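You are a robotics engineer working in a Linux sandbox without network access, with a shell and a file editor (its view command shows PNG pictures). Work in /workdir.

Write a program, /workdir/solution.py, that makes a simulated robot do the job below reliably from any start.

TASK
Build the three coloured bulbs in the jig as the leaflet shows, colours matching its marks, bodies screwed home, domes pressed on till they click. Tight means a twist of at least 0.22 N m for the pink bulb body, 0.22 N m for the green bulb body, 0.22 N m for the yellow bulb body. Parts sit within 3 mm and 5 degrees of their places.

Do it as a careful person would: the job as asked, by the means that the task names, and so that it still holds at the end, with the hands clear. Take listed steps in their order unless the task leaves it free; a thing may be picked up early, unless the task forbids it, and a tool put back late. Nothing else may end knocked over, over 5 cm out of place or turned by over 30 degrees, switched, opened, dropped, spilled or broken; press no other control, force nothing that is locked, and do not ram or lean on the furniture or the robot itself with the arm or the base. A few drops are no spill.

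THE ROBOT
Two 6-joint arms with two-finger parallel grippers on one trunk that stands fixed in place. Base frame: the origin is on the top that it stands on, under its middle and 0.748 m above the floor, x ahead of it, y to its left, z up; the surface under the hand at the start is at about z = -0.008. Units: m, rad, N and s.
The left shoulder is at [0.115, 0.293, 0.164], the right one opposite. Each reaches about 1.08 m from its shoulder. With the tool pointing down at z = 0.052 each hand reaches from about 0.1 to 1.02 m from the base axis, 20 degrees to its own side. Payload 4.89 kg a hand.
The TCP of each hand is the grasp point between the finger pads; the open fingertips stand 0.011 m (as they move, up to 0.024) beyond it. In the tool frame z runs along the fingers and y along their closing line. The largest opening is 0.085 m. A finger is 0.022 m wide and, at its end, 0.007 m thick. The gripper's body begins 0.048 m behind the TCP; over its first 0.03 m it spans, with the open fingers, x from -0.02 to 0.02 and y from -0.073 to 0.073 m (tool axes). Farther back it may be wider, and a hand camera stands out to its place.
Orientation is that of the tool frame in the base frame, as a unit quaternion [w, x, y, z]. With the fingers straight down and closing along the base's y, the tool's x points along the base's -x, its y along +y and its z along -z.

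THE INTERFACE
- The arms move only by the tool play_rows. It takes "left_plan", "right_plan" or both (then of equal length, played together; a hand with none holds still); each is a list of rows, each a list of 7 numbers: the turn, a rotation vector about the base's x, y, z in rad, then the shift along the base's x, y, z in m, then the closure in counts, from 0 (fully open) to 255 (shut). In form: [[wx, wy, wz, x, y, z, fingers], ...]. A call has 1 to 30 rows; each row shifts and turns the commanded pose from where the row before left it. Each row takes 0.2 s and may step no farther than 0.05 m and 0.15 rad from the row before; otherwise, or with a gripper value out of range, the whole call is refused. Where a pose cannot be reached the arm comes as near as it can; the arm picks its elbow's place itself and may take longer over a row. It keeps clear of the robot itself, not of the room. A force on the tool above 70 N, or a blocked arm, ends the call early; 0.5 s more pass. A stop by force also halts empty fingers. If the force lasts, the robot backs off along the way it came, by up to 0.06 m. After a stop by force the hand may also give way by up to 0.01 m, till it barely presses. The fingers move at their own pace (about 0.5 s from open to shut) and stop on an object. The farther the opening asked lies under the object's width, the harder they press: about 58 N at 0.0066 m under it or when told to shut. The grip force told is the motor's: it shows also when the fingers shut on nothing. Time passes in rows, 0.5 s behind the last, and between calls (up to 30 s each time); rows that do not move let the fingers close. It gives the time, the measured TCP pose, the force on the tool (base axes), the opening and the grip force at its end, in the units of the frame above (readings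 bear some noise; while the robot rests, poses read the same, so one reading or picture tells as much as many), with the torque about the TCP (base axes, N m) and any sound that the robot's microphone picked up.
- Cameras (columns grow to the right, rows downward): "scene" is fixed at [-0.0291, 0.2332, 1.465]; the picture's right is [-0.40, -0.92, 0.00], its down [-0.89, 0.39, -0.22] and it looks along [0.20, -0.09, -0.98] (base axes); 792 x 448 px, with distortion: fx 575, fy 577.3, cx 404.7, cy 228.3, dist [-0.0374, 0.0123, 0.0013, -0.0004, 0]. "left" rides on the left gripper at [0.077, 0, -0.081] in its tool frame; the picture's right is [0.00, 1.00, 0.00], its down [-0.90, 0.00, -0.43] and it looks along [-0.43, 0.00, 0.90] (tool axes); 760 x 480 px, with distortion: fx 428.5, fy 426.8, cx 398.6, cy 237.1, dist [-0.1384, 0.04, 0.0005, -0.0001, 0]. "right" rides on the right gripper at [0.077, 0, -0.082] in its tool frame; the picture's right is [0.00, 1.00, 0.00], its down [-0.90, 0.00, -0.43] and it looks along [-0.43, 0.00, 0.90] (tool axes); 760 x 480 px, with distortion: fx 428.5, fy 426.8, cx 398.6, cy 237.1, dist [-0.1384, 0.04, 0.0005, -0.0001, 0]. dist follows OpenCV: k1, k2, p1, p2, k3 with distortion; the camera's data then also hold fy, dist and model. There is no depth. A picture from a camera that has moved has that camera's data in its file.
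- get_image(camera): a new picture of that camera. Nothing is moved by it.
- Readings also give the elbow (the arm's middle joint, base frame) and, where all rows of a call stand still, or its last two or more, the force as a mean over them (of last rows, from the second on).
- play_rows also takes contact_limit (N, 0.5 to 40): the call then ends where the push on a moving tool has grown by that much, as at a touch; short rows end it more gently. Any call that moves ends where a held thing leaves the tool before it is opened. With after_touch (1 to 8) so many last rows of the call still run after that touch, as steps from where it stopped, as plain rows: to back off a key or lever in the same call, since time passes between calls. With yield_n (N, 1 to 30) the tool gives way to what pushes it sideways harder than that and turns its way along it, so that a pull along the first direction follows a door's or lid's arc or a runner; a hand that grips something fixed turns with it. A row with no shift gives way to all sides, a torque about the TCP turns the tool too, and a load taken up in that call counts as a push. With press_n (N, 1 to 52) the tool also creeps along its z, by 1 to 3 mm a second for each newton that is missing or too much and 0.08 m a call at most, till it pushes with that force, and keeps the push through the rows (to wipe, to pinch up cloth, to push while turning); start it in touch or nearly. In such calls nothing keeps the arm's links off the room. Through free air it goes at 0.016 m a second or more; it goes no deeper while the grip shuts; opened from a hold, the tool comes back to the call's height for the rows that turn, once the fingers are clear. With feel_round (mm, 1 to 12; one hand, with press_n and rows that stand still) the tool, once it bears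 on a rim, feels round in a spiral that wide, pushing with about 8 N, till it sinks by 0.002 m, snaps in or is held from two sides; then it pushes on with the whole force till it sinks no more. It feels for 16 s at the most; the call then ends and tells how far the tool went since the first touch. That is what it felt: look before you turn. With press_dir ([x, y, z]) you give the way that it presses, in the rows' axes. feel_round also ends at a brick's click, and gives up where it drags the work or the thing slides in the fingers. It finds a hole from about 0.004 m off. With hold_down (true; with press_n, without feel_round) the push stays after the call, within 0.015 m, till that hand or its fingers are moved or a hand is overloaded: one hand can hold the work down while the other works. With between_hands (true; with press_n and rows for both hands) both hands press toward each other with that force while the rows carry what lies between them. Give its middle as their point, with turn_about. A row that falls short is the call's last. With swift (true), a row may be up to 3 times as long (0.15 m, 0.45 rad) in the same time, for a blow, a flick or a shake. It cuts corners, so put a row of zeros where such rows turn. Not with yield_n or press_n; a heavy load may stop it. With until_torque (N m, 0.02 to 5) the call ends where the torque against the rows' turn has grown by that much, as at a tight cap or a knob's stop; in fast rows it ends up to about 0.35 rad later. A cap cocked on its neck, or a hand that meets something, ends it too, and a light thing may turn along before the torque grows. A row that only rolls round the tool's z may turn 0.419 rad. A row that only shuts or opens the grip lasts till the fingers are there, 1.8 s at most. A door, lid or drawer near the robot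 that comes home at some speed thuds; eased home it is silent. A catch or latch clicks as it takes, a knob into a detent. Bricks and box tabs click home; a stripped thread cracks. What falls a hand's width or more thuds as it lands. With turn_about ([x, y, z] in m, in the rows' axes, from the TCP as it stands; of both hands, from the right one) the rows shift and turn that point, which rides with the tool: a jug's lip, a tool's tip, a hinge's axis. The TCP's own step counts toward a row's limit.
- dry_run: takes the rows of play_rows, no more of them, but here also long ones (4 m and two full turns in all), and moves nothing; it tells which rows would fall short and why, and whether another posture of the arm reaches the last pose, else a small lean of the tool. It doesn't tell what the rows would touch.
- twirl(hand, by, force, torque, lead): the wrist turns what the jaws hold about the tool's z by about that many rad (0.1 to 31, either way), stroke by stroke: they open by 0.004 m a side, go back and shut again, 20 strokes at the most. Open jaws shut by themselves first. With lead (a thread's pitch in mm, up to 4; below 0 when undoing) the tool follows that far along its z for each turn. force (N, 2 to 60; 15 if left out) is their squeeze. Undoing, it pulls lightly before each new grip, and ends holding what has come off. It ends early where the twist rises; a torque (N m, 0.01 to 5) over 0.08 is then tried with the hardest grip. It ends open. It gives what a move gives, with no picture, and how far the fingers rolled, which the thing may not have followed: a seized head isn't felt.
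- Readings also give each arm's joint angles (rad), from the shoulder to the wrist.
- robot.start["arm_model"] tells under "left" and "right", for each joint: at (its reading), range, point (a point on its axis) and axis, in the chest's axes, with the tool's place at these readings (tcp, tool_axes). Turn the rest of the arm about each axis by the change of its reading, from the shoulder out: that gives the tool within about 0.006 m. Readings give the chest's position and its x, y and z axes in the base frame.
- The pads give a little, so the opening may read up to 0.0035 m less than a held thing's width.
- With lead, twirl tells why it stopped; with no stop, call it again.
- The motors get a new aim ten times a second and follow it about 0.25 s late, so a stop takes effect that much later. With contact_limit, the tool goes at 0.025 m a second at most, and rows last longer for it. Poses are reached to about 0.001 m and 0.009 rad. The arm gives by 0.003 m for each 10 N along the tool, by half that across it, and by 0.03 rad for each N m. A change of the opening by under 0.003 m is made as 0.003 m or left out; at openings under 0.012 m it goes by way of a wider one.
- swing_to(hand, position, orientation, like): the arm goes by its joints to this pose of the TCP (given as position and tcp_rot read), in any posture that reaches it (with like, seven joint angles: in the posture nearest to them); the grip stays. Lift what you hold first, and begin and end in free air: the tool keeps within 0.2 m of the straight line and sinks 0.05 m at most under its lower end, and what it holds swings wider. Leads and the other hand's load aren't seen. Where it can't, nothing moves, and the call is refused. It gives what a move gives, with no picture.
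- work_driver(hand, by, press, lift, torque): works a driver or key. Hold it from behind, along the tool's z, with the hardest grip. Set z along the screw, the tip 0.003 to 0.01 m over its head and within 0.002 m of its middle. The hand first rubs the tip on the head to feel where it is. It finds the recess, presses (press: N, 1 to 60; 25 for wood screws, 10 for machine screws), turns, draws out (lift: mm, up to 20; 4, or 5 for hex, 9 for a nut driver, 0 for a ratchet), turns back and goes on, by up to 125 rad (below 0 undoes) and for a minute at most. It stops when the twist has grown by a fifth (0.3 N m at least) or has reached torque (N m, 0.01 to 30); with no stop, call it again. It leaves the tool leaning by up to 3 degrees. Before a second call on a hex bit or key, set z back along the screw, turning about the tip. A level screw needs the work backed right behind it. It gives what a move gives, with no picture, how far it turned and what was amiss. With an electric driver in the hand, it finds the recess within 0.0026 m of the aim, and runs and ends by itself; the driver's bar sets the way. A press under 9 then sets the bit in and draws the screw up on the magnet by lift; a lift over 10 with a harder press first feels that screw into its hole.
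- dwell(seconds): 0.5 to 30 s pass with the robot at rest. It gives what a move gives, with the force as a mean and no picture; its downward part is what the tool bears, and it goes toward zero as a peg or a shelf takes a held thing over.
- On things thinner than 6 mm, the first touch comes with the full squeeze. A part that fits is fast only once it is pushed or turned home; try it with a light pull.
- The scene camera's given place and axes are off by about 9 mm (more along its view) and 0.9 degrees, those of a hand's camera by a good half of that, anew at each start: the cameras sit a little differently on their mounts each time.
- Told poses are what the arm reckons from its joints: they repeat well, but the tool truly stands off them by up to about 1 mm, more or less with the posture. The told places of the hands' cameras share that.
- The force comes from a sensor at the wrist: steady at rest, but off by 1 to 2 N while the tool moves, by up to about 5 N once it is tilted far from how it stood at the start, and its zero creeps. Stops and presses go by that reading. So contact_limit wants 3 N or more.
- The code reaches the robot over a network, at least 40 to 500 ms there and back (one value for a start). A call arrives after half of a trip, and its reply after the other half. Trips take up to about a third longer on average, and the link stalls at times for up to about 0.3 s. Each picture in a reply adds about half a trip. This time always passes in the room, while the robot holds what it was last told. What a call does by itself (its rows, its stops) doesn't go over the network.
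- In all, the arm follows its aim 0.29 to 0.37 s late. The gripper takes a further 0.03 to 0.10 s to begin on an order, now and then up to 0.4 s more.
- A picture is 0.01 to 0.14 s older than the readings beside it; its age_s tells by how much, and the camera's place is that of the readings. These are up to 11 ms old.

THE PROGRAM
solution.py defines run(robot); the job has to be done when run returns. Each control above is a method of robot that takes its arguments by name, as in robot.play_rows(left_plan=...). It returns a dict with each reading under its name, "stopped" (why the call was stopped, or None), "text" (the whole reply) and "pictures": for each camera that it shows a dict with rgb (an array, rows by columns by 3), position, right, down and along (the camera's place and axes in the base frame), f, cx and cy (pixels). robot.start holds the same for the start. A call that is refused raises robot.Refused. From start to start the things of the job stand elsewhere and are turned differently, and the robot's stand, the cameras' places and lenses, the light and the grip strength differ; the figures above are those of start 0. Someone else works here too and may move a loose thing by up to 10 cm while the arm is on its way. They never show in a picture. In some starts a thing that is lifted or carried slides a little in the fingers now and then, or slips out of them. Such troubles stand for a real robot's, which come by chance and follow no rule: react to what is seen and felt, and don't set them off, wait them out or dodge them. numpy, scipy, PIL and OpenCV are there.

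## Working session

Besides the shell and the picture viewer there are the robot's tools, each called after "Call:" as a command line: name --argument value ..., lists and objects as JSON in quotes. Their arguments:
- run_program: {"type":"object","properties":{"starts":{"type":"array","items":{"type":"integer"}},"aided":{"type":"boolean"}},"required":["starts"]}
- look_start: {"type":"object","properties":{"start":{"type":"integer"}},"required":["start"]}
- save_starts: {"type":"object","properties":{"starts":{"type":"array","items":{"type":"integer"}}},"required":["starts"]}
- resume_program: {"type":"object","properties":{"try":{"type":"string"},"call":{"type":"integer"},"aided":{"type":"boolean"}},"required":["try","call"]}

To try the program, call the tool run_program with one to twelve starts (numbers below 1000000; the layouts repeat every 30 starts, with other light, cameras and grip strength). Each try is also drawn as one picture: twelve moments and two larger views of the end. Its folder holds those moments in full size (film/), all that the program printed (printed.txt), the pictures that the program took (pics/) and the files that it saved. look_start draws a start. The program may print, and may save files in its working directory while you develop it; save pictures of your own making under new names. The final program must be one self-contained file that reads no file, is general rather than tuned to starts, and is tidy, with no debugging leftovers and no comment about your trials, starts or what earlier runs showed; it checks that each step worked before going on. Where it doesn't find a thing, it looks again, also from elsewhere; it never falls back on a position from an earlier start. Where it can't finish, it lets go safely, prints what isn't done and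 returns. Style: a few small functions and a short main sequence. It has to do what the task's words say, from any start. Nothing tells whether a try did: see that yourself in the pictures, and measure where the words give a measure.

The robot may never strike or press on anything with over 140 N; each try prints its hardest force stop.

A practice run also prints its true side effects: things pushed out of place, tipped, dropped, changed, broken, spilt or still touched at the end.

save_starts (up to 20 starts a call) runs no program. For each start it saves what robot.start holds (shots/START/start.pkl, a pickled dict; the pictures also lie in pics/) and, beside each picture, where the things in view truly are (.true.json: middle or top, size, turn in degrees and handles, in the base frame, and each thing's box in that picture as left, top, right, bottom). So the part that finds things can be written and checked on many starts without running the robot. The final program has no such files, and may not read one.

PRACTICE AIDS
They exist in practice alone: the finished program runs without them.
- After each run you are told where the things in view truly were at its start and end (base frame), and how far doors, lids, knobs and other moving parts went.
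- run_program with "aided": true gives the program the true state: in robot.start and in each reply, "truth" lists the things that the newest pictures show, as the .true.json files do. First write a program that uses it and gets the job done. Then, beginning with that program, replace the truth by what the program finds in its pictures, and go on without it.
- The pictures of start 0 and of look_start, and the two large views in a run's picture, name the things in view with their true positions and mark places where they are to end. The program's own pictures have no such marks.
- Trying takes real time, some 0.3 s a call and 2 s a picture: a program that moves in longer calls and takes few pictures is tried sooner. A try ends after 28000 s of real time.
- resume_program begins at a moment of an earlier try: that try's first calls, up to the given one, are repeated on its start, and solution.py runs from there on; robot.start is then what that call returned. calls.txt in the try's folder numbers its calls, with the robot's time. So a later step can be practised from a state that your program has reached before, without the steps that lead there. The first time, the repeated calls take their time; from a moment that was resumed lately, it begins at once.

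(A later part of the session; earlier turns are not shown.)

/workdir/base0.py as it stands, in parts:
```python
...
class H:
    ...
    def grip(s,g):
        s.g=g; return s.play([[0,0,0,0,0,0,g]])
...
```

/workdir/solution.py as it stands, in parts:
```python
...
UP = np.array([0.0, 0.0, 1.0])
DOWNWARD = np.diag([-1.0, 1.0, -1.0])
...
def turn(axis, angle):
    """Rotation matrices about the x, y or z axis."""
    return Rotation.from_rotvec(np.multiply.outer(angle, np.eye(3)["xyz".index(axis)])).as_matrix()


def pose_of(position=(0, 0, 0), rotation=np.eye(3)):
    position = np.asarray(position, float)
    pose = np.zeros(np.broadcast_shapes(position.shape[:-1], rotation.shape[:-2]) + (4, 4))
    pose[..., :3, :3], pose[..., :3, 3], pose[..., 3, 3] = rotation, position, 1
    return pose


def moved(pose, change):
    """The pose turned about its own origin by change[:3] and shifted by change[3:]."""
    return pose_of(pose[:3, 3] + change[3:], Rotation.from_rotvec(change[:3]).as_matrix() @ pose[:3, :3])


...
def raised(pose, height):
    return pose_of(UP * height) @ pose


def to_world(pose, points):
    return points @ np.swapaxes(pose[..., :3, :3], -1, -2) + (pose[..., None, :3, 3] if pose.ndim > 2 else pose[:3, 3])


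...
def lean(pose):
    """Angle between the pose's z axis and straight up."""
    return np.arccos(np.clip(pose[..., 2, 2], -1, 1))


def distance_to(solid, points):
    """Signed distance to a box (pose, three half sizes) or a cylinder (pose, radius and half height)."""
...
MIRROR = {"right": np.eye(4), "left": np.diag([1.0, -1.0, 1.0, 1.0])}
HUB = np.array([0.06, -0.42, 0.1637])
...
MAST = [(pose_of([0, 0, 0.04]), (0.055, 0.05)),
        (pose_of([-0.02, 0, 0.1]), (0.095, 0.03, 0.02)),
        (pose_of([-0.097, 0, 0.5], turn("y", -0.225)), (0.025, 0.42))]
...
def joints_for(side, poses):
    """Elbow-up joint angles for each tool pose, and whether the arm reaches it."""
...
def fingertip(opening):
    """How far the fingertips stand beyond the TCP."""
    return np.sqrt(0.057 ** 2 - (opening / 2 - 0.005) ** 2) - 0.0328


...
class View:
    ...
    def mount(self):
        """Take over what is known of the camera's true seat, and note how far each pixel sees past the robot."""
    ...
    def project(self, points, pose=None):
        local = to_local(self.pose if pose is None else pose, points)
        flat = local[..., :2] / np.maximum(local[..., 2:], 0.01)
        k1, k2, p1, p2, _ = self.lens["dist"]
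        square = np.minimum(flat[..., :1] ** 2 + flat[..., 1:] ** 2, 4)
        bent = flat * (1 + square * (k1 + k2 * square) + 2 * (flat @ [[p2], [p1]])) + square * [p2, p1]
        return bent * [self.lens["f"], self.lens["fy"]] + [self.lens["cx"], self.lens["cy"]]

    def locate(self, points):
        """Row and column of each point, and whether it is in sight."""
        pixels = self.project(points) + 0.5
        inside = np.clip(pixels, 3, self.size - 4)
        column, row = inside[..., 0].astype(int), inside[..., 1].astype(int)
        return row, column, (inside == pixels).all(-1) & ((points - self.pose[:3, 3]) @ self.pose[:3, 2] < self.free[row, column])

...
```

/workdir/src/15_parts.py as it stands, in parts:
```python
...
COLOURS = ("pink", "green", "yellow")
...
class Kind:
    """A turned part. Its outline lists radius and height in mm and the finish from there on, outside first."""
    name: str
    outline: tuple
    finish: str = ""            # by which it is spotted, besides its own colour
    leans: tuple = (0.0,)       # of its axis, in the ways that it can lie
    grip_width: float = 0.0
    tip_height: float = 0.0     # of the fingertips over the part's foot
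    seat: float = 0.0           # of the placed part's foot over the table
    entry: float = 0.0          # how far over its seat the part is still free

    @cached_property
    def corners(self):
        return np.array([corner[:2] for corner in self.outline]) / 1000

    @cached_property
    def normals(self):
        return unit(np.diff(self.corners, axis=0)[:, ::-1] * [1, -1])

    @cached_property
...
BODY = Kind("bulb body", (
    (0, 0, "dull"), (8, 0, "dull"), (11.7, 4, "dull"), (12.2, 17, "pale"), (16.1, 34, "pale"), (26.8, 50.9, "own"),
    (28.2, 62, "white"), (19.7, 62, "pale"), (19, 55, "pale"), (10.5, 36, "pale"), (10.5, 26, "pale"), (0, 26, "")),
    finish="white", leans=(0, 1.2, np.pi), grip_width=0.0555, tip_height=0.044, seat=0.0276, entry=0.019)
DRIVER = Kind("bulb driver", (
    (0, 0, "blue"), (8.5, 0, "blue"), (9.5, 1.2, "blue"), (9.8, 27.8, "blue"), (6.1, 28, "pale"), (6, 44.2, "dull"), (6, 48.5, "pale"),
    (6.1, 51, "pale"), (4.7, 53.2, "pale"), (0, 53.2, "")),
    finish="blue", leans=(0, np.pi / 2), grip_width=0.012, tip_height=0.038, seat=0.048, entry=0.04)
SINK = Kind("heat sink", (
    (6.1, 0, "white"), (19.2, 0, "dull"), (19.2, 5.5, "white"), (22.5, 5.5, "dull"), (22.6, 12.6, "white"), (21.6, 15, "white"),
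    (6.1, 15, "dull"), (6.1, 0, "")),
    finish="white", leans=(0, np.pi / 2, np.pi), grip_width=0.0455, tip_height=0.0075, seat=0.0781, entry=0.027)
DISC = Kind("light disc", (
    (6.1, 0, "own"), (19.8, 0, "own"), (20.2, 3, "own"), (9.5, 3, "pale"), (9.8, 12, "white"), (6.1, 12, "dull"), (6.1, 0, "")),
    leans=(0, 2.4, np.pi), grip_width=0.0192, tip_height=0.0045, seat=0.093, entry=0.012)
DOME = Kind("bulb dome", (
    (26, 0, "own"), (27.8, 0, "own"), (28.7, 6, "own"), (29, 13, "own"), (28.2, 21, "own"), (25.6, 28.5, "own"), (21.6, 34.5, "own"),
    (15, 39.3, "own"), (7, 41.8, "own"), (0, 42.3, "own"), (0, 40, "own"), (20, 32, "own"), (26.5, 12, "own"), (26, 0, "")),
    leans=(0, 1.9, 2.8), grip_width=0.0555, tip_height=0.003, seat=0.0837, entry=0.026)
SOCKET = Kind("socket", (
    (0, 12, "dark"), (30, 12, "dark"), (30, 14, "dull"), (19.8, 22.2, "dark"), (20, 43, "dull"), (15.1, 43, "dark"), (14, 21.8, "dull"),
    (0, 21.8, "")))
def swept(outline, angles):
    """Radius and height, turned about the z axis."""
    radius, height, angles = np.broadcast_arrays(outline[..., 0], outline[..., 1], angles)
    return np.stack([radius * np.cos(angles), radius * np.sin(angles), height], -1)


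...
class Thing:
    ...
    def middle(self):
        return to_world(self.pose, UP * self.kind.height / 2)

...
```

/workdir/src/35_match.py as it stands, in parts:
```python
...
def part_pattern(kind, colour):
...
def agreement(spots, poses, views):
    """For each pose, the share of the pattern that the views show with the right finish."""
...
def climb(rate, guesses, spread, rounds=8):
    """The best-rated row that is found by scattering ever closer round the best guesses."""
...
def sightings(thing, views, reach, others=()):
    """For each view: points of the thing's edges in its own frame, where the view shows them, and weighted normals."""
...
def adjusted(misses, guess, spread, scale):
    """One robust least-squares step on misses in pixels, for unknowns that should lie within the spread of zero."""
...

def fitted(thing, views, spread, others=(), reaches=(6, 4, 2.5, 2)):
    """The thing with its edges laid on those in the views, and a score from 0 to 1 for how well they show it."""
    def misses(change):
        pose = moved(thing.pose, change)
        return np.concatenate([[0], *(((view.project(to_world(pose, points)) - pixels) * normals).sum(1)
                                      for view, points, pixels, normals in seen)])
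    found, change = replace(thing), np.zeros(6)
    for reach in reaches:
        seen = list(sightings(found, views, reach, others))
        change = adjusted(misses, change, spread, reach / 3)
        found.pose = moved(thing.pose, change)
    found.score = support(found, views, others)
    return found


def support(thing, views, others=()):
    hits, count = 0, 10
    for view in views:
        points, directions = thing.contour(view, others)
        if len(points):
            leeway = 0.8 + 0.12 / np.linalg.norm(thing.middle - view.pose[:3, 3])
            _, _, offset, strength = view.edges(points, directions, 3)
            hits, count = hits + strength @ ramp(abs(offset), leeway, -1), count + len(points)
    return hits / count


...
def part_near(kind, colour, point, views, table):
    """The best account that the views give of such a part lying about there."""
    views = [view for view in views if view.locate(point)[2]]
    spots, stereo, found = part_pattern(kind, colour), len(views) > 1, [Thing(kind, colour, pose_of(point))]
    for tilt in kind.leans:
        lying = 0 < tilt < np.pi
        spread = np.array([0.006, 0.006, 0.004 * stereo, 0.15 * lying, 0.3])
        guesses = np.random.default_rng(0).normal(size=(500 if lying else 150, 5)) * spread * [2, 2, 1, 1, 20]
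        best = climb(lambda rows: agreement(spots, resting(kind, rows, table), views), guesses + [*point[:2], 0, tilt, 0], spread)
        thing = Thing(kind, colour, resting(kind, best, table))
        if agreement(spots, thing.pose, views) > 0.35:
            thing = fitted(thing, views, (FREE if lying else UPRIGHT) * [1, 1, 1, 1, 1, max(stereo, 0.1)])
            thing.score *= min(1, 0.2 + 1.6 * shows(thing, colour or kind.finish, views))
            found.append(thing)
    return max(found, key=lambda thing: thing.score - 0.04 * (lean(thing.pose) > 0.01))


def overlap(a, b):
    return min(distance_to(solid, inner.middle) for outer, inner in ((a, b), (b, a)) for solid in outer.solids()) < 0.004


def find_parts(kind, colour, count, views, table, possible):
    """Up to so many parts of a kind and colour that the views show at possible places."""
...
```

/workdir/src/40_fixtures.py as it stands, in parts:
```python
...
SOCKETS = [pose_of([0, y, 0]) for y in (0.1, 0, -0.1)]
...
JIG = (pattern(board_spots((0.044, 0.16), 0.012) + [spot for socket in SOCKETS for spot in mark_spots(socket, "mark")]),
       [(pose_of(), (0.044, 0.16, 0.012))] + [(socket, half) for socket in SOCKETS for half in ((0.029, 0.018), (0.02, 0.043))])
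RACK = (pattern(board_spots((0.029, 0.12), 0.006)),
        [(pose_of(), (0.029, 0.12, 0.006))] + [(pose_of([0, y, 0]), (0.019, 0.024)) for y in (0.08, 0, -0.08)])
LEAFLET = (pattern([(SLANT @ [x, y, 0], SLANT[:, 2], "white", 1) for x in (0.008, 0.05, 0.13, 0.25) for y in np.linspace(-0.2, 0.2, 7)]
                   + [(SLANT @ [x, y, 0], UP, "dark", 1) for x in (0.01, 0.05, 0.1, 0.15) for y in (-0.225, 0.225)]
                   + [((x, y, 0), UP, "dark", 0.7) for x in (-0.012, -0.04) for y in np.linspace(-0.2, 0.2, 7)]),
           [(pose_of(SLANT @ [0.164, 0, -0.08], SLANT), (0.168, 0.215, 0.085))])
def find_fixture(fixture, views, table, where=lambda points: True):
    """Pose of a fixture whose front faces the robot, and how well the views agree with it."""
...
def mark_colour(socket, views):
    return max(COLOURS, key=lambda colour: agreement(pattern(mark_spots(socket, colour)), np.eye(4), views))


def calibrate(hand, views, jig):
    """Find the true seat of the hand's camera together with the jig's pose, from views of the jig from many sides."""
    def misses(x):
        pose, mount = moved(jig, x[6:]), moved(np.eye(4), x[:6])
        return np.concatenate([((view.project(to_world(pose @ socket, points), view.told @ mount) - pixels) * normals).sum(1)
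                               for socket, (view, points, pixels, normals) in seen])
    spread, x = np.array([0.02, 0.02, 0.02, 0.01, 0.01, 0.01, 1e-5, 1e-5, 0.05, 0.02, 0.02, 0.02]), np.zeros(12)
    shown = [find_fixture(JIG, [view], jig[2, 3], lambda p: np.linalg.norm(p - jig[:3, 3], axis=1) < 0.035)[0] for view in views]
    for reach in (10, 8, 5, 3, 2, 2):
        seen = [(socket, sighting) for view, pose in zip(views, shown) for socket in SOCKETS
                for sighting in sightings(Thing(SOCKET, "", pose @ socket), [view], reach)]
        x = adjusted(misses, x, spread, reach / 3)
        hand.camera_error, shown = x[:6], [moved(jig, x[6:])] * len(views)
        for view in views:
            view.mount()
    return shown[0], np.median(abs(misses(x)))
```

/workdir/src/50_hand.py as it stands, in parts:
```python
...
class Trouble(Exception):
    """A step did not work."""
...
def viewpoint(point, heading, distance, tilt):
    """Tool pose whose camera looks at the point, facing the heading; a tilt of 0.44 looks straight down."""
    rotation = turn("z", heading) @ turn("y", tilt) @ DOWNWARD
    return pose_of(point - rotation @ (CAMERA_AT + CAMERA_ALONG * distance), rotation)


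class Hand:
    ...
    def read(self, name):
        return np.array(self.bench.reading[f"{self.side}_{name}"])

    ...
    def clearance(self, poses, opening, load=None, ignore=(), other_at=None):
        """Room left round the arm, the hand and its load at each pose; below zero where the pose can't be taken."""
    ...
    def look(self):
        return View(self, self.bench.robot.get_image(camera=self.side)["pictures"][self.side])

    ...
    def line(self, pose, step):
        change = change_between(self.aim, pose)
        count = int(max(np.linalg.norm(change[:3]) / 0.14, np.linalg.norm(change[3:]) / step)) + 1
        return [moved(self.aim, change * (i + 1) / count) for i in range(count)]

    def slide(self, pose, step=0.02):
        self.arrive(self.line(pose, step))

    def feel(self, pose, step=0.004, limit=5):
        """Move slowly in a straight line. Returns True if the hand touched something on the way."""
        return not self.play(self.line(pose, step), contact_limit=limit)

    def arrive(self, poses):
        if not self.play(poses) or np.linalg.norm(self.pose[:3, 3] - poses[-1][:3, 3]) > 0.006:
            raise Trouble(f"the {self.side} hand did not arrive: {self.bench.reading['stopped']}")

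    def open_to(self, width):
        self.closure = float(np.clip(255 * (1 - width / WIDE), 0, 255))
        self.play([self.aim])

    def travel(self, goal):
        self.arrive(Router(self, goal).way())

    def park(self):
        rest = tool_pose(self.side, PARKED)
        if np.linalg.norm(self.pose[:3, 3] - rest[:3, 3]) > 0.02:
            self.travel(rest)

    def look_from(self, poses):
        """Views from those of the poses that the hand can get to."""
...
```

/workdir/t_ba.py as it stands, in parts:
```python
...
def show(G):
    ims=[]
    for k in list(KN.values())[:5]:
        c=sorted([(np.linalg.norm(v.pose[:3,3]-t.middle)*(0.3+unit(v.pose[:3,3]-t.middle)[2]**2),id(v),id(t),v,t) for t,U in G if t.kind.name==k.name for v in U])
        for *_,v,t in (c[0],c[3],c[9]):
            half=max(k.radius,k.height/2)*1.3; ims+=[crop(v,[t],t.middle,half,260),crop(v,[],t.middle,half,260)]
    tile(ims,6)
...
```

```bash
cd /workdir && python - <<'E'
import re
s=open('src/15_parts.py').read()
s=s.replace('''    grip_width: float = 0.0
    tip_height: float = 0.0     # of the fingertips over the part's foot
''','''    grip: tuple = ()            # its width and height there, and the least height of the fingertips
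''').replace('''is still free
''','''is still free
    travel: float = 0.0         # how far it sinks from its seat when it is made fast
''')
s=s.replace("grip_width=0.0555, tip_height=0.044, seat=0.0276, entry=0.019","grip=(0.0555, 0.058, 0.044), seat=0.0276, entry=0.019, travel=0.0058")
s=s.replace("grip_width=0.012, tip_height=0.038","grip=(0.012, 0.043, 0.038)").replace("grip_width=0.0455, tip_height=0.0075","grip=(0.0455, 0.011, 0.0075)").replace("grip_width=0.0192, tip_height=0.0045","grip=(0.0192, 0.008, 0.0045)")
s=s.replace("grip_width=0.0555, tip_height=0.003, seat=0.0837, entry=0.026","grip=(0.0555, 0.011, 0.003), seat=0.085, entry=0.025, travel=0.0013")
open('src/15_parts.py','w').write(s)
s=open('src/35_match.py').read()
a=s.index("def fitted"); b=s.index("def support")
s=s[:a]+'''def fitted(thing, views, spread, others=(), axes=np.eye(3), reaches=(6, 4, 2.5, 2)):
    """The thing with its edges laid on those in the views; the spread tells how far it may turn and shift along the axes."""
    def pose(change):
        return moved(thing.pose, (change.reshape(2, 3) @ axes.T).ravel())

    def misses(change):
        return np.concatenate([[0], *(((view.project(to_world(pose(change), points)) - pixels) * normals).sum(1)
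                                      for view, points, pixels, normals in seen)])
    found, change = replace(thing), np.zeros(6)
    for reach in reaches:
        seen = list(sightings(found, views, reach, others))
        change = adjusted(misses, change, np.array(spread), reach / 3)
        found.pose = pose(change)
    found.score = support(found, views, others)
    return found


'''+s[b:]
s=s.replace('''def support(thing, views, others=()):
''','''def support(thing, views, others=()):
    """The share of the thing's edges that the views show."""
''')
s=s.replace('''    views = [view for view in views if view.locate(point)[2]]
''','''    around = point + 0.02 * np.vstack([np.eye(3), -np.eye(3)])
    views = sorted((view for view in views if view.locate(point)[2]),
                   key=lambda view: np.linalg.norm(view.pose[:3, 3] - point) - view.locate(around)[2].mean())[:5]
''')
open('src/35_match.py','w').write(s)
s=open('src/50_hand.py').read()
s=s.replace("if not self.play(poses) or np","if not self.play([*poses, poses[-1], poses[-1]]) or np")
open('src/50_hand.py','w').write(s)
E
cat > src/60_bench.py <<'E'
# ---------------------------------------------------------------- what stands where

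STAGES = (BODY, DRIVER, SINK, DISC, DOME)
PARTS = [(kind, colour, 1) for kind in (DOME, DISC, BODY) for colour in COLOURS] + [(DRIVER, "", 3), (SINK, "", 3)]
# Looks for the right hand: x and y of the point looked at, and the heading. The left hand mirrors them.
SURVEY = [(0.4, -0.55, -1.05), (0.35, -0.5, 1.75), (0.5, -0.15, 3.14), (0.35, -0.1, 1.57), (0.43, -0.05, 0),
          (0.15, 0.1, 0.52), (0, 0.25, 0)]
OUTSKIRTS = [(-0.17, -0.62, -2.4), (0.08, -0.7, -1.57), (0.4, -0.7, -0.7), (0.7, -0.5, 0), (0.3, -0.4, 0), (0.05, -0.12, 1.57)]
JIG_LOOKS = [(-1.57, 0.75), (-1.57, 0.05), (0, 0), (0, 0.85), (1.57, 0.75), (1.57, 0.05), (3.14, 0), (3.14, 0.8)]


class Bench:
    def __init__(self, robot):
        self.robot, self.reading, self.replies = robot, robot.start, []
        self.hands = [Hand(self, "left"), Hand(self, "right")]
        self.table = -0.005
        self.headroom = 0.12        # kept over the table while its things are unknown
        self.fixed = [(pose_of([0.72, 0, 0.1]), (0.17, 0.5, 0.165))]
        self.loose = []
        self.bulbs = {}             # by colour: the socket and the parts built on it

    def note(self, reading):
        self.reading = reading
        self.replies.append(reading["text"])
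        return reading["stopped"]

    def things(self):
        return self.loose + [part for bulb in self.bulbs.values() for part in bulb[1:]]

    def around(self, thing):
        return [other for other in self.things() if other is not thing and np.linalg.norm(other.middle - thing.middle) < 0.12]

    def solids(self, ignore=()):
        return MAST + self.fixed + [solid for thing in self.things() if thing not in ignore for solid in thing.solids()]

    def survey(self, looks):
        return [view for hand in self.hands[::-1] for view in hand.look_from(
            MIRROR[hand.side] @ viewpoint(np.array([x, y, 0]), heading, 0.45, 0.3) @ MIRROR[hand.side] for x, y, heading in looks)]

    def look_round(self, point):
        """Views of a point from several sides."""
        views = []
        for hand in sorted(self.hands, key=lambda hand: np.linalg.norm(hand.pose[:3, 3] - point)):
            if sum(view.locate(point)[2] for view in views) < 3:
                views += hand.look_from(viewpoint(point, heading, 0.33, 0) for heading in (-2.4, -0.8, 0.8, 2.4))
        return views

    def find_fixtures(self, views):
        jig, jig_score = find_fixture(JIG, views, self.table)
        rack, _ = find_fixture(RACK, views, self.table, lambda points: distance_to((jig, JIG[1][0][1]), points) > 0.03)
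        leaflet, leaflet_score = find_fixture(LEAFLET, views, self.table)
        if min(jig_score, leaflet_score) < 0.55:
            raise Trouble("the jig or the leaflet is not to be seen")
        self.fixed = [(pose @ part, half) for pose, fixture in ((leaflet, LEAFLET), (jig, JIG), (rack, RACK)) for part, half in fixture[1]]
        return jig

    def explore(self):
        """Find the fixtures, set both cameras right on the jig, and find the parts."""
        for hand in self.hands:
            hand.slide(raised(hand.aim, 0.36 - hand.aim[2, 3]))
        views = self.survey(SURVEY)
        try:
            jig = self.find_fixtures(views)
        except Trouble:
            views += self.survey(OUTSKIRTS + [(x, y + 0.15, heading) for x, y, heading in SURVEY])
            jig = self.find_fixtures(views)
        for hand in self.hands:
            close = hand.look_from(jig @ viewpoint(UP * 0.02, heading, 0.29, tilt) for heading, tilt in JIG_LOOKS)
            jig = calibrate(hand, close + [view for view in views if view.hand is hand and view.locate(jig[:3, 3])[2]], jig)
            views += close
        for view in views:
            view.mount()
        self.table = jig[2, 3]
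        self.bulbs = {mark_colour(jig @ socket, views): [Thing(SOCKET, "", jig @ socket)] for socket in SOCKETS}
        if len(self.bulbs) < len(SOCKETS):
            raise Trouble("the jig's marks can't be told apart")
        if self.notice(views):
            self.notice(views + self.survey(OUTSKIRTS))
        self.headroom = 0.001

    def possible(self, thing):
        x, y, z = thing.middle
        return (-0.15 < x < 0.9 and abs(y) < 0.9 and z > self.table and distance_to(self.fixed[0], thing.middle) > 0
                and not any(overlap(thing, other) for other in self.around(thing)))

    def missing(self, kind, colour, count):
        return count - sum(thing.kind is kind and thing.colour == colour for thing in self.things())

    def notice(self, views):
        """Add the missing parts that the views show. Returns how many are still missing."""
        for kind, colour, count in PARTS:
            if self.missing(kind, colour, count):
                self.loose += find_parts(kind, colour, self.missing(kind, colour, count), views, self.table, self.possible)
        for thing in self.loose:
            if lean(thing.pose) < 0.1:
                height = thing.pose[2, 3] if thing.pose[2, 3] > self.table + 0.0035 else self.table
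                thing.pose = pose_of([*thing.middle[:2], height])
        return sum(self.missing(*part) for part in PARTS)

    def search(self, point):
        """Look for the missing parts round a point, then all over the table."""
        if self.notice(self.look_round(point)):
            views = self.survey(SURVEY)
            if self.notice(views):
                self.notice(views + self.survey(OUTSKIRTS))


E
sed -i 's/    return shown\[0\], np.median(abs(misses(x)))/    if np.median(abs(misses(x))) > 0.7:\n        raise Trouble(f"the {hand.side} camera does not show the jig clearly")\n    return shown[0]/' src/40_fixtures.py
cat > src/70_grasp.py <<'E'
# ---------------------------------------------------------------- picking up and setting down

HEADINGS = turn("z", np.arange(24) * np.pi / 12)
SQUEEZE = 0.007


def grasp_pose(thing, rotation, table):
    """The tool pose with that rotation whose pads lie on the thing's grip."""
    width, height, lowest = thing.kind.grip
    tip = to_world(thing.pose, UP * height) + rotation[:, 2] * (height - lowest)
    floor = thing.pose[2, 3] + lowest - 0.3 * (height - lowest) ** 2 if lean(thing.pose) < 0.1 else table + 0.003
    lack = max(0, floor - tip[2] + 0.011 * abs(rotation[2, 0]))
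    sideways = np.sign(rotation[2, 0]) * min(0.006, lack / max(abs(rotation[2, 0]), 0.3))
    tip = tip + rotation[:, 0] * sideways + UP * (lack - sideways * rotation[2, 0])
    return pose_of(tip - rotation[:, 2] * fingertip(width), rotation)


def backed_off(poses, kind, extra=0.0):
    """The poses drawn back until the fingertips are clear of such a part."""
    return poses @ pose_of(-UP * (max(kind.height - kind.grip[2], kind.radius) + 0.012 + extra))


def grasp_rotations(thing):
    """Batches of tool rotations that close across the thing's axis, the handiest first."""
    if lean(thing.pose) < 0.1:
        return [np.concatenate([HEADINGS @ turn("y", way) @ DOWNWARD for way in {tilt, -tilt}]) for tilt in (0, 0.2, 0.4, 0.6, 0.8)]
    facing = turn("z", np.arctan2(thing.pose[1, 2], thing.pose[0, 2]))
    return [facing @ turn("x", roll) @ turn("y", lean(thing.pose) / 2 + tilt) @ DOWNWARD @ turn("z", np.array([0, np.pi]))
            for roll in (0,) for tilt in (0, 0.1, -0.1, 0.2, -0.2, 0.3, -0.3, 0.4, -0.4, 0.5)]


def plan_grasp(bench, thing, failed):
    """The hand, the tool's rotation and the opening with the most room round the thing."""
    best = (0, None)
    for rank, rotations in enumerate(grasp_rotations(thing)):
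        poses = np.array([grasp_pose(thing, rotation, bench.table) for rotation in rotations])
        for hand in bench.hands:
            for play in (0.022, 0.012):
                opening = thing.kind.grip[0] + play
                room = np.min([hand.clearance(stage, width, ignore=[thing]) for stage, width in (
                    (poses, thing.kind.grip[0]), (poses, opening), (backed_off(poses, thing.kind), opening))], 0)
                handy = 1 + 0.05 * (thing.middle @ MIRROR[hand.side][1, :3] < 0) - 0.01 * abs(joints_for(hand.side, poses)[0][:, 5])
                fresh = [0.3 ** sum(abs(rotation[:, 1] @ old[:, 1]) > 0.9 for old in failed) for rotation in rotations]
                worth = np.tanh(room / 0.006) * handy * fresh * (0.7 + 14 * play) * 0.6 ** min(rank, 1) * 0.9 ** rank
                best = max(best, (worth.max(), (hand, rotations[worth.argmax()], opening)), key=lambda choice: choice[0])
        if best[0] > 0.6 * 0.9 ** (rank + 1):
            break
    if best[1] is None:
        raise Trouble(f"no hand can get at the {thing.name}")
    return best[1]


def confirm(hand, thing, leeway):
    """Check in a new view that the thing is still in its place, and note that place exactly."""
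    spread = [1e-5, 1e-5, 1e-5, 0.005, 0.005, 1e-5] if lean(thing.pose) < 0.1 else [0.03, 0.03, 0.03, 0.005, 0.005, 0.001]
    view = hand.look()
    seen = fitted(thing, [view], spread, hand.bench.around(thing), reaches=(12, 8, 5, 3, 2))
    if seen.score < 0.45 or np.linalg.norm(seen.middle - thing.middle) > leeway:
        raise Trouble(f"the {thing.name} is not where it was")
    thing.pose = seen.pose


def pick(hand, thing, rotation, opening):
    bench, kind = hand.bench, thing.kind
    hand.other.park()
    hand.open_to(opening)
    hand.travel(backed_off(grasp_pose(thing, rotation, bench.table), kind))
    confirm(hand, thing, 0.006)
    grasp = grasp_pose(thing, rotation, bench.table)
    hand.slide(backed_off(grasp, kind, -0.004))
    if hand.feel(grasp):
        raise Trouble(f"the fingers touched something beside the {thing.name}")
    confirm(hand, thing, 0.004)
    hand.grip(kind)
    bench.loose.remove(thing)
    hand.load = replace(thing, pose=np.linalg.inv(hand.pose) @ thing.pose)
    hand.load.pose[1, 3] -= hand.load.middle[1]
    hand.slide(raised(hand.aim, 0.012), 0.006)
    hand.slide(backed_off(hand.aim, kind), 0.01)


def check_load(hand, view):
    """Measure how the held thing sits in the fingers."""
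    tool, load = hand.pose, hand.load
    held = replace(load, pose=tool @ load.pose)
    seen = fitted(held, [view], [0.005, 0.01, 1e-5, 0.002, 0.001, 0.0005], axes=tool[:3, :3])

    def slipped(rows):
        return tool @ pose_of(rows[..., :3], turn("y", rows[..., 3])) @ load.pose
    spread = np.array([0.004, 0.0005, 0.004, 0.1])
    best = climb(lambda rows: agreement(part_pattern(load.kind, load.colour), slipped(rows), [view]) - 0.005 * ((rows / spread) ** 2).sum(1),
                 np.random.default_rng(0).normal(size=(300, 4)) * spread * 1.5, spread)
    for start in (held, replace(load, pose=slipped(best))):
        other = fitted(start, [view], [0.03, 0.2, 1e-5, 0.006, 0.002, 0.006], axes=tool[:3, :3], reaches=(20, 12, 8, 5, 3, 2))
        seen = other if other.score > seen.score + 0.07 else seen
    if seen.score < 0.4 or hand.opening < load.kind.grip[0] - SQUEEZE + 0.001:
        raise Trouble(f"the {load.name} is not in the fingers as it should be")
    load.pose = np.linalg.inv(tool) @ seen.pose


def poses_over(hand, foot, turns=HEADINGS):
    """Tool poses that hold the load upright with its foot at a point."""
    righting = Rotation.align_vectors(UP, (hand.pose @ hand.load.pose)[:3, 2])[0].as_matrix()
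    rotations = turns @ righting @ hand.pose[:3, :3]
    return pose_of(foot - rotations @ hand.load.pose[:3, 3], rotations)


def let_go(hand, kind):
    hand.load = None
    hand.open_to(kind.grip[0] + 0.012)
    hand.slide(backed_off(hand.aim, kind, 0.01), 0.008)


def free_spot(hand):
    """A tool pose that stands the load on the nearest roomy place of the table."""
    bench = hand.bench
    spots = np.array([(x, y, bench.table) for x in np.arange(0.14, 0.56, 0.02) for y in np.arange(-0.56, 0.57, 0.02)])
    room = np.min([distance_to(solid, spots + UP * 0.02) for solid in bench.solids()], 0)
    cost = np.linalg.norm(spots - hand.pose[:3, 3], axis=1) - 10 * np.minimum(room, 0.075)
    for spot in spots[np.argsort(cost)][:500]:
        if np.hypot(spot[0] - HUB[0], abs(spot[1]) + HUB[1]) > 0.32:
            poses = poses_over(hand, spot)
            room = np.min([hand.clearance(stage, hand.opening + 0.014, hand.load) for stage in
                           (poses, raised(poses, 0.02), backed_off(poses, hand.load.kind, 0.01))], 0)
            if room.max() > 0.01:
                return poses[(np.minimum(room, 0.02) + 0.001 * HEADINGS[:, 0, 0]).argmax()]
    raise Trouble(f"there is no place to set the {hand.load.name} down")


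def set_down(hand):
    """Stand the held thing upright on a free part of the table."""
    pose = free_spot(hand)
    foot = (pose @ hand.load.pose)[:3, 3]
    hand.travel(raised(pose, 0.02))
    check_load(hand, hand.look())
    pose = poses_over(hand, foot, np.eye(3))
    hand.slide(raised(pose, 0.005), 0.005)
    hand.feel(raised(pose, -0.001), 0.001, 3)
    thing = replace(hand.load, pose=pose_of(foot))
    hand.bench.loose.append(thing)
    let_go(hand, thing.kind)


E
cat > src/80_job.py <<'E'
# ---------------------------------------------------------------- building

PITCH, TIGHT = 0.0038, 0.34
FACET = np.pi / 5


def seat_of(hand, bulb, kind, view):
    """Where the view puts the foot of the next part on the bulb."""
    base = bulb[:2][-1]
    others = [thing for thing in hand.bench.around(base) if thing is not base]
    others += [replace(hand.load, pose=hand.pose @ hand.load.pose)] if hand.load else []
    seen = fitted(base, [view], [1e-5, 1e-5, 1e-5, 0.002, 0.002, 1e-5], others)
    if seen.score < 0.4 or np.linalg.norm(seen.middle - base.middle) > 0.004:
        raise Trouble(f"the {base.name} is not as it was")
    return np.r_[seen.pose[:2, 3], hand.bench.table + kind.seat]


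def carry_to(hand, bulb):
    """Bring the load over the bulb, a little aside so that the camera sees both."""
    kind = hand.load.kind
    poses = poses_over(hand, bulb[0].pose[:3, 3] + UP * kind.seat)
    above = raised(poses, kind.entry + 0.018) @ pose_of([-0.012, 0, 0])
    room = np.minimum(hand.clearance(poses, kind.grip[0] + 0.014, ignore=bulb), hand.clearance(above, hand.opening, hand.load))
    roll, now = joints_for(hand.side, poses)[0][:, 5], joints_for(hand.side, hand.pose[None])[0][0, 5]
    hand.travel(above[(np.minimum(room, 0.012) - 0.0005 * abs(roll - now) - 0.001 * abs(roll)).argmax()])


def insert(hand, bulb):
    """Lower the load into its place until it rests there."""
    kind = hand.load.kind
    carry_to(hand, bulb)
    above = hand.aim
    for attempt in range(10):
        view = hand.look()
        check_load(hand, view)
        nudge = swept(np.array([0.0007 * max(attempt - 1, 0) ** 0.5, 0]), 2.4 * attempt)
        pose = poses_over(hand, seat_of(hand, bulb, kind, view) + nudge, np.eye(3))
        hand.slide(raised(pose, kind.entry + 0.004), 0.007)
        touched = hand.feel(raised(pose, 0.007), 0.004) or hand.feel(raised(pose, -0.004), 0.0015)
        if touched and abs(hand.pose[2, 3] - pose[2, 3]) < 0.003:
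            return
        hand.slide(raised(pose, kind.entry + 0.004), 0.007)
        hand.slide(above, 0.007)
    raise Trouble(f"the {hand.load.name} does not go in")


def screw_home(hand):
    """Turn the held body clockwise, stroke by stroke, until it takes the full twist."""
    axis = (hand.pose @ hand.load.pose)[:3, 3]
    hand.load = None

    def turned(angles, lead=PITCH):
        poses = pose_of(axis - np.outer(angles, UP) * lead / (2 * np.pi), turn("z", -angles)) @ pose_of(-axis) @ hand.aim
        return poses[np.cumprod(hand.clearance(poses, BODY.grip[0] + 0.014) > 0.002, dtype=bool)]

    def twist():
        hand.play([hand.aim] * 3)
        return hand.read("ft_torque")[2]
    for _ in range(80):
        felt = twist()
        if felt > TIGHT and twist() > TIGHT:
            return
        stroke = turned(np.arange(1, 58) * 0.1)
        if len(stroke) < 2:
            hand.open_to(BODY.grip[0] + 0.014)
            back = turned(-np.arange(1, 46) * FACET / 5, 0)
            hand.arrive(back[:max(len(back) // 5 * 5, 1)])
            hand.grip(BODY)
        elif felt > 0.13:
            hand.play(turned(np.array([0.025])))
        else:
            hand.play(stroke, until_torque=0.09)
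    raise Trouble("the bulb body does not get tight")


def press_home(hand, since):
    """Press the dome ever harder, by the arm's give, until it clicks."""
    rest = hand.aim
    for depth in (0.005, 0.008, 0.011, 0.014, 0.017, 0.019, None):
        if any("snap" in text or "click" in text for text in hand.bench.replies[since:]):
            return
        if depth:
            down = hand.line(raised(rest, -depth), 0.002)
            hand.play([*down, down[-1], down[-1], *down[::-2], rest, rest])
    raise Trouble("the dome does not click")


def check_built(hand, bulb, thing):
    """Look that the part sits in its place on the bulb, and note it there."""
    thing.pose = pose_of([*bulb[:2][-1].pose[:2, 3], hand.bench.table + thing.kind.seat - thing.kind.travel])
    seen = fitted(thing, [hand.look()], [0.02, 0.02, 1e-5, 0.002, 0.002, 0.001], hand.bench.around(thing))
    if seen.score < 0.4 or lean(seen.pose) > 0.08 or np.linalg.norm(seen.middle - thing.middle) > 0.003:
        raise Trouble(f"the {thing.name} does not sit right")
    thing.pose[:2, 3] = to_world(seen.pose, UP * thing.kind.height)[:2]
    bulb.append(thing)


def choose(bench, kind, colour):
    """The loose part for a bulb that is nearest to it."""
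    parts = [thing for thing in bench.loose if thing.kind is kind and thing.colour in (colour, "")]
    if not parts:
        raise Trouble(f"no {kind.name} is to be found for the {colour} bulb")
    return min(parts, key=lambda thing: np.linalg.norm(thing.middle - bench.bulbs[colour][0].middle))


def build(bench, kind, colour):
    """Put one part on a bulb."""
    bulb, failed = bench.bulbs[colour], []
    for _ in range(8):
        thing = choose(bench, kind, colour)
        hand, rotation, opening = plan_grasp(bench, thing, failed)
        try:
            pick(hand, thing, rotation, opening)
            if hand.load.pose[2, 2] > -0.99:
                set_down(hand)
                continue
            since = len(bench.replies)
            insert(hand, bulb)
            if kind is BODY:
                screw_home(hand)
            if kind is DOME:
                press_home(hand, since)
            let_go(hand, kind)
            return check_built(hand, bulb, thing)
        except Trouble as trouble:
            print(f"Trying again: {trouble}.")
            raise


def run(robot):
    bench = Bench(robot)
    bench.explore()
    for kind in STAGES:
        for colour in COLOURS:
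            build(bench, kind, colour)
    for hand in bench.hands:
        hand.park()
E
python - <<'E'
s=open('/workdir/src/50_hand.py').read()
s=s.replace('''    def travel(self, goal):''','''    def grip(self, kind):
        self.open_to(kind.grip[0] - SQUEEZE)
        self.play([self.aim] * 2)
        if abs(self.opening - kind.grip[0]) > 0.0045:
            raise Trouble(f"the fingers did not close on the {kind.name}")

    def travel(self, goal):''')
open('/workdir/src/50_hand.py','w').write(s)
E
cat > dev.py <<'E'


# ---- development logging (never part of the final file)
import time as _t, pickle as _p, traceback as _tb
_L=[]; _B=[None]; _V=[]
def _log(*a): _L.append(f"{_B[0].reading['t']:7.1f} c{_N[0]} "+' '.join(str(x) for x in a))
_N=[0]; _TR=[[]]
def _mm(v): return (np.asarray(v)*1000).round(1).tolist()
def _true(t):
    c=[u for u in _TR[0] if u['name']==t.name]
    if not c: return ''
    u=min(c,key=lambda u:np.linalg.norm(t.middle-u['centre'])); return f"| true {u['centre']} tilt {u['tilt']} err {_mm(t.middle-u['centre'])}"
def _wrap(name,fmt,owner=None):
    f=getattr(owner,name) if owner else globals()[name]
    def g(*a,**k):
        try: r=f(*a,**k)
        except Trouble as e:
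            if not getattr(e,'told',0): e.told=1; _log('TROUBLE in',name,':',e)
            raise
        s=fmt(r,*a,**k)
        if s is not None: _log(name,s)
        return r
    setattr(owner,name,g) if owner else globals().__setitem__(name,g)
import sys as _s
def _fit(r,t,views,*a,**k):
    who=_s._getframe(2).f_code.co_name
    if who!='part_near': return f"{who} {t.name} sc {r.score:.2f} d {_mm(r.middle-t.middle)} lean {np.degrees(lean(r.pose)):.1f} {_true(r)}"
_wrap('fitted',_fit)
_wrap('calibrate',lambda r,h,v,j:f"{h.side} {len(v)} {h.camera_error.round(4)} {r[:3,3].round(4)}")
_wrap('find_fixture',lambda r,f,v,*a:f"{r[0][:2,3].round(3)} {r[1]:.2f}" if len(v)>1 else None)
_wrap('find_parts',lambda r,k,c,*a:f"{c} {k.name} "+' '.join(f"{t.middle.round(3)} {np.degrees(lean(t.pose)):.0f} sc {t.score:.2f}" for t in r))
_wrap('plan_grasp',lambda r,b,t,*a:f"==== {t.name} {t.middle.round(3)} {r[0].side} tilt {np.degrees(np.arccos(np.clip(-r[1][2,2],-1,1))):.0f} open {r[2]:.3f}")
_wrap('feel',lambda r,h,p,*a,**k:f"{r} off {_mm(h.pose[:3,3]-p[:3,3])} F {h.read('force')}",Hand)
_wrap('grip',lambda r,h,*a:f"{h.opening} {h.read('finger_force')}",Hand)
_wrap('winding_route',lambda r,*a:len(r),Router)
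_wrap('look',lambda r,h:_V.append(dict(n=_N[0],side=h.side,pose=h.pose,opening=h.opening,err=h.camera_error.copy(),truth=_TR[0],table=h.bench.table,things=[(t.kind.name,t.colour,t.pose.copy()) for t in h.bench.things()],load=h.load and (h.load.kind.name,h.load.colour,h.load.pose.copy()),fixed=h.bench.fixed)),Hand)
_wrap('screw_home',lambda r,h,*a:f"T {h.read('ft_torque')} F {h.read('force')}")
for _n in ('pick','insert','set_down','press_home','check_built','let_go'): _wrap(_n,lambda *a,**k:None)
_init=Bench.__init__
def _i(s,robot): _B[0]=s; _init(s,robot)
Bench.__init__=_i
_run=run
def run(robot):
    class R:
        def __getattr__(s,k):
            f=getattr(robot,k)
            if k not in('play_rows','get_image','dwell','dry_run'): return f
            def g(**kw):
                _N[0]+=1; r=f(**kw); _TR[0]=r.get('truth',_TR[0])
                if k=='play_rows':
                    sd='left' if 'left_plan' in kw else 'right'; tx=r['text']
                    if 'heard' in tx: _log('HEARD',tx[tx.index('heard'):][:50].split('\n')[0],len(kw[sd+'_plan']))
                    if 'until_torque' in kw: _log('turn',len(kw[sd+'_plan']),(r['stopped'] or '')[:18],r[sd+'_ft_torque'],r[sd+'_force'])
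                    elif r['stopped'] and 'contact_limit' not in kw: _log('STOPPED',r['stopped'][:150])
                return r
            return g
    t0=_t.time()
    try: _run(R()); end='END'
    except Exception: end='CRASH '+_tb.format_exc()[-500:]
    _log(end); open('log.txt','w').write('\n'.join(_L)); _p.dump(_V,open('views.pkl','wb'))
    print(end,[len(b)-1 for b in _B[0].bulbs.values()],'cpu',round(_t.process_time()),'wall',round(_t.time()-t0))
E
cat > build.sh <<'E'
#!/bin/sh
cd /workdir; if [ "$1" = final ]; then cat src/*.py > solution.py; else cat src/*.py dev.py $1 > solution.py; fi; python -c "import ast;ast.parse(open('solution.py').read())" && wc -l solution.py
E
chmod +x build.sh; ./build.sh; python -c "import runpy;runpy.run_path('solution.py')"
```

```text
1235 solution.py
```

Call:
run_program --starts '[0,9]' --aided true

```text
start 0: the program ran to its end; ended at 454 s after 256 calls; force stops 0; side effects: lb body pink is still touched; picture: runs/014_start0/film.png
truly, at the start (base frame, m): bulb driver middle [0.189, 0.095, 0.019], turned -157.0 degrees; heat sink middle [0.372, 0.377, 0.0], turned 58.0 degrees; pink light disc middle [0.19, -0.172, -0.002], turned 16.0 degrees; bulb driver middle [0.333, 0.45, 0.019], turned 172.0 degrees; heat sink middle [0.51, -0.003, 0.0], turned -33.0 degrees; green light disc middle [0.307, -0.219, -0.002], turned 131.0 degrees; bulb driver middle [0.093, 0.117, 0.019], turned 167.0 degrees; yellow light disc middle [0.199, -0.325, -0.002], turned 7.0 degrees; pink bulb body middle [0.386, 0.06, 0.029], turned -84.0 degrees; pink bulb dome middle [0.49, -0.204, 0.013], turned 168.0 degrees; green bulb body middle [0.158, 0.029, 0.023], turned 157.0 degrees; green bulb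 dome middle [0.035, -0.179, 0.013], turned 176.0 degrees; yellow bulb body middle [0.492, 0.239, 0.023], turned -120.0 degrees; yellow bulb dome middle [0.414, -0.158, 0.013], turned -77.0 degrees; leaflet middle [0.661, -0.085, 0.125], turned -102.0 degrees
truly, at the end (base frame, m): bulb driver middle [0.189, 0.095, 0.019], turned -157.0 degrees; pink light disc middle [0.19, -0.172, -0.002], turned 16.0 degrees; bulb driver middle [0.333, 0.45, 0.019], turned 172.0 degrees; heat sink middle [0.51, -0.003, 0.0], turned -33.0 degrees; green light disc middle [0.307, -0.219, -0.002], turned 131.0 degrees; bulb driver middle [0.093, 0.117, 0.019], turned 167.0 degrees; heat sink middle [0.157, 0.311, 0.0], turned -154.0 degrees; yellow light disc middle [0.199, -0.325, -0.002], turned 7.0 degrees; pink bulb body middle [0.306, 0.142, 0.045], turned 100.0 degrees; pink bulb dome middle [0.49, -0.204, 0.013], turned 168.0 degrees; green bulb body middle [0.158, 0.029, 0.023], turned 157.0 degrees; green bulb dome middle [0.035, -0.179, 0.013], turned 176.0 degrees; yellow bulb body middle [0.492, 0.239, 0.023], turned -120.0 degrees; yellow bulb dome middle [0.414, -0.158, 0.013], turned -77.0 degrees; leaflet middle [0.661, -0.085, 0.125], turned -102.0 degrees
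Trying again: the bulb body does not get tight.
CRASH olution.py", line 1232, in run
    try: _run(R()); end='END'
         ~~~~^^^^^
  File "solution.py", line 1172, in run
    build(bench, kind, colour)
    ~~~~~^^^^^^^^^^^^^^^^^^^^^
  File "solution.py", line 1157, in build
    screw_home(hand)
    ~~~~~~~~~~^^^^^^
  File "solution.py", line 1190, in g
    try: r=f(*a,**k)
           ~^^^^^^^^
  File "solution.py", line 1110, in screw_home
    raise Trouble("the bulb body does not get tight")
<run_path>.Trouble: the bulb body does not get tight
 [0, 0, 0] cpu 17 wall 354

start 9: the program ran to its end; ended at 428 s after 254 calls; force stops 0; side effects: lb body pink is still touched; picture: runs/014_start9/film.png
truly, at the start (base frame, m): bulb driver middle [0.258, -0.2, 0.019], turned -90.0 degrees; heat sink middle [0.139, -0.031, 0.0], turned 101.0 degrees; pink light disc middle [0.431, -0.478, -0.002], turned 12.0 degrees; bulb driver middle [0.463, 0.269, 0.019], turned 75.0 degrees; heat sink middle [0.128, 0.227, 0.0], turned 165.0 degrees; green light disc middle [0.239, -0.147, -0.002], turned 30.0 degrees; bulb driver middle [0.423, 0.373, 0.019], turned 150.0 degrees; heat sink middle [0.347, 0.201, 0.0], turned -165.0 degrees; yellow light disc middle [0.535, -0.266, -0.002], turned 32.0 degrees; pink bulb body middle [0.414, -0.338, 0.023], turned 156.0 degrees; pink bulb dome middle [0.578, -0.437, 0.013], turned -118.0 degrees; green bulb body middle [0.388, -0.093, 0.016], turned 95.0 degrees; green bulb dome middle [0.2, -0.287, 0.013], turned 136.0 degrees; yellow bulb body middle [0.279, 0.138, 0.023], turned -165.0 degrees; yellow bulb dome middle [0.23, -0.473, 0.013], turned -4.0 degrees; leaflet middle [0.675, -0.027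, 0.125], turned -75.0 degrees
truly, at the end (base frame, m): bulb driver middle [0.258, -0.2, 0.019], turned -90.0 degrees; heat sink middle [0.139, -0.031, 0.0], turned 101.0 degrees; pink light disc middle [0.431, -0.478, -0.002], turned 12.0 degrees; bulb driver middle [0.463, 0.269, 0.019], turned 75.0 degrees; heat sink middle [0.128, 0.227, 0.0], turned 165.0 degrees; green light disc middle [0.239, -0.147, -0.002], turned 30.0 degrees; bulb driver middle [0.423, 0.373, 0.019], turned 150.0 degrees; heat sink middle [0.347, 0.201, 0.0], turned -165.0 degrees; yellow light disc middle [0.535, -0.266, -0.002], turned 32.0 degrees; pink bulb body middle [0.305, 0.02, 0.045], turned 38.0 degrees; pink bulb dome middle [0.578, -0.437, 0.013], turned -118.0 degrees; green bulb body middle [0.388, -0.093, 0.016], turned 95.0 degrees; green bulb dome middle [0.2, -0.287, 0.013], turned 136.0 degrees; yellow bulb body middle [0.279, 0.138, 0.023], turned -165.0 degrees; yellow bulb dome middle [0.23, -0.473, 0.013], turned -4.0 degrees; leaflet middle [0.675, -0.027, 0.125], turned -75.0 degrees
Trying again: the bulb body does not get tight.
CRASH olution.py", line 1232, in run
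    try: _run(R()); end='END'
         ~~~~^^^^^
  File "solution.py", line 1172, in run
    build(bench, kind, colour)
    ~~~~~^^^^^^^^^^^^^^^^^^^^^
  File "solution.py", line 1157, in build
    screw_home(hand)
    ~~~~~~~~~~^^^^^^
  File "solution.py", line 1190, in g
    try: r=f(*a,**k)
           ~^^^^^^^^
  File "solution.py", line 1110, in screw_home
    raise Trouble("the bulb body does not get tight")
<run_path>.Trouble: the bulb body does not get tight
 [0, 0, 0] cpu 18 wall 339
```

```bash
cd /workdir && cut -c1-170 runs/014_start9/log.txt | head -44; grep -c turn runs/014_start*/log.txt; grep turn runs/014_start0/log.txt | head -12
```

```text
   88.2 c35 find_fixture [ 0.324 -0.078] 0.84
   88.2 c35 find_fixture [ 0.441 -0.056] 0.95
   88.2 c35 find_fixture [ 0.58  -0.043] 0.93
   88.2 c35 winding_route 3
  120.7 c50 calibrate left 10 [-0.0041 -0.0038  0.0057  0.0015  0.0013  0.0051] [ 0.3222 -0.0777 -0.0085]
  163.8 c69 calibrate right 12 [-0.0031 -0.001   0.0006 -0.0005  0.002  -0.0028] [ 0.3227 -0.0776 -0.0081]
  163.8 c69 find_parts pink bulb dome [ 0.578 -0.436  0.014] 0 sc 0.97
  163.8 c69 find_parts green bulb dome [ 0.2   -0.286  0.013] 0 sc 0.93
  163.8 c69 find_parts yellow bulb dome [ 0.23  -0.473  0.013] 0 sc 0.90
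  163.8 c69 find_parts pink light disc [ 0.432 -0.477 -0.002] 0 sc 0.81
  163.8 c69 find_parts green light disc [ 0.239 -0.146 -0.002] 0 sc 0.89
  163.8 c69 find_parts yellow light disc [ 0.536 -0.265 -0.001] 0 sc 0.81
  163.8 c69 find_parts pink bulb body [ 0.414 -0.338  0.023] 0 sc 0.76
  163.8 c69 find_parts green bulb body [ 0.388 -0.093  0.016] 59 sc 0.80
  163.8 c69 find_parts yellow bulb body [0.279 0.138 0.023] 0 sc 0.76
  163.8 c69 find_parts  bulb driver [0.463 0.27  0.019] 0 sc 0.89 [0.423 0.373 0.019] 0 sc 0.88 [ 0.258 -0.2    0.018] 0 sc 0.87
  163.8 c69 find_parts  heat sink [ 0.139 -0.031 -0.001] 0 sc 0.82 [0.347 0.202 0.   ] 0 sc 0.74 [0.128 0.228 0.   ] 0 sc 0.73
  163.8 c69 plan_grasp ==== pink bulb body [ 0.414 -0.338  0.023] right tilt 0 open 0.077
  180.6 c73 fitted confirm pink bulb body sc 0.80 d [-0.1, 0.0, 0.0] lean 0.0 | true [0.414, -0.338, 0.023] tilt 0 err [0.4, 0.3, -0.1]
  184.7 c75 feel False off [0.2, 0.7, 0.6] F [-0.6  0.3  0. ]
  184.7 c76 fitted confirm pink bulb body sc 0.77 d [-0.2, -0.0, 0.0] lean 0.0 | true [0.414, -0.338, 0.023] tilt 0 err [0.3, 0.3, -0.1]
  187.0 c78 grip 0.0547 27.7
  194.8 c82 fitted check_load pink bulb body sc 0.80 d [-0.1, 0.1, 0.7] lean 0.1 | true [0.314, 0.029, 0.088] tilt 0 err [-0.6, 0.4, 0.2]
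  194.8 c82 fitted check_load pink bulb body sc 0.81 d [-0.3, -0.0, 1.0] lean 0.2 | true [0.314, 0.029, 0.088] tilt 0 err [-0.9, 0.3, 0.5]
  194.8 c82 fitted check_load pink bulb body sc 0.81 d [0.2, 0.8, 2.7] lean 0.2 | true [0.314, 0.029, 0.088] tilt 0 err [-0.9, 0.3, 0.5]
  194.8 c82 fitted seat_of socket sc 0.67 d [-0.2, 0.0, 0.0] lean 0.0 
  198.2 c84 feel False off [0.3, -0.2, -0.1] F [-0.3 -0.1 -0.1]
  200.1 c85 feel True off [-0.3, -0.3, 4.4] F [-0.1 -0.4 -0.1]
  201.3 c87 turn 29  [0.0, -0.06, 0.03] [-4.1, -4.1, 3.2]
  225.2 c93 grip 0.0547 27.3
  226.4 c95 turn 30  [0.01, -0.03, 0.03] [-4.3, -4.4, 3.1]
  236.1 c96 turn 26  [0.0, -0.15, 0.02] [-2.5, -1.5, 5.7]
  257.7 c102 grip 0.0547 27.4
  259.0 c104 turn 30 stopped in row 7 ( [0.02, -0.1, -0.11] [-0.8, -0.2, -0.1]
  262.6 c106 turn 30 stopped in row 3 ( [-0.01, 0.0, -0.14] [-0.2, 0.0, -0.4]
  264.9 c108 turn 30 stopped in row 2 ( [0.0, -0.06, -0.15] [-0.4, -0.1, 0.1]
  267.1 c110 turn 30 stopped in row 2 ( [0.04, -0.1, -0.17] [-0.7, -0.2, -0.4]
  269.4 c112 turn 30 stopped in row 2 ( [0.02, 0.0, -0.17] [0.0, -0.2, -0.3]
  271.6 c114 turn 30 stopped in row 2 ( [0.01, -0.04, -0.19] [-0.2, -0.1, -0.3]
  273.9 c116 turn 30 stopped in row 2 ( [-0.07, -0.01, -0.2] [-0.1, 0.4, -0.3]
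  276.1 c118 turn 30 stopped in row 2 ( [0.03, -0.04, -0.23] [-0.4, -0.2, 0.0]
  278.3 c120 turn 30 stopped in row 2 ( [-0.01, -0.03, -0.23] [-0.2, 0.0, -0.4]
  280.6 c122 turn 30 stopped in row 2 ( [-0.01, -0.01, -0.24] [-0.1, 0.0, -0.2]
  282.8 c124 turn 30 stopped in row 2 ( [-0.02, -0.03, -0.25] [-0.3, 0.0, -0.3]
runs/014_start0/log.txt:79
runs/014_start9/log.txt:79
  220.0 c89 turn 29  [-0.06, -0.05, 0.01] [3.6, -1.6, 1.7]
  244.9 c97 turn 30  [-0.01, -0.11, 0.02] [1.3, -0.5, 5.1]
  252.2 c98 turn 26  [0.04, -0.05, 0.03] [-1.9, 1.3, 8.9]
  276.5 c106 turn 30 stopped in row 7 ( [-0.03, 0.07, -0.09] [0.6, 0.6, -0.9]
  280.4 c108 turn 30 stopped in row 3 ( [0.02, -0.08, -0.13] [-0.3, 0.2, -0.7]
  282.8 c110 turn 30 stopped in row 2 ( [0.1, 0.06, -0.11] [0.6, -0.5, -0.5]
  285.2 c112 turn 30 stopped in row 3 ( [0.02, 0.02, -0.14] [0.4, 0.1, -0.6]
  287.6 c114 turn 30 stopped in row 3 ( [0.02, -0.01, -0.14] [0.1, 0.1, -0.7]
  289.9 c116 turn 30 stopped in row 2 ( [-0.04, 0.1, -0.16] [0.7, 0.3, 0.3]
  292.3 c118 turn 30 stopped in row 2 ( [-0.05, -0.01, -0.18] [0.1, 0.4, -0.4]
  294.6 c120 turn 30 stopped in row 2 ( [0.09, -0.05, -0.14] [-0.1, -0.6, 0.7]
  297.0 c122 turn 30 stopped in row 2 ( [0.05, 0.05, -0.17] [0.5, -0.1, -0.8]
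```

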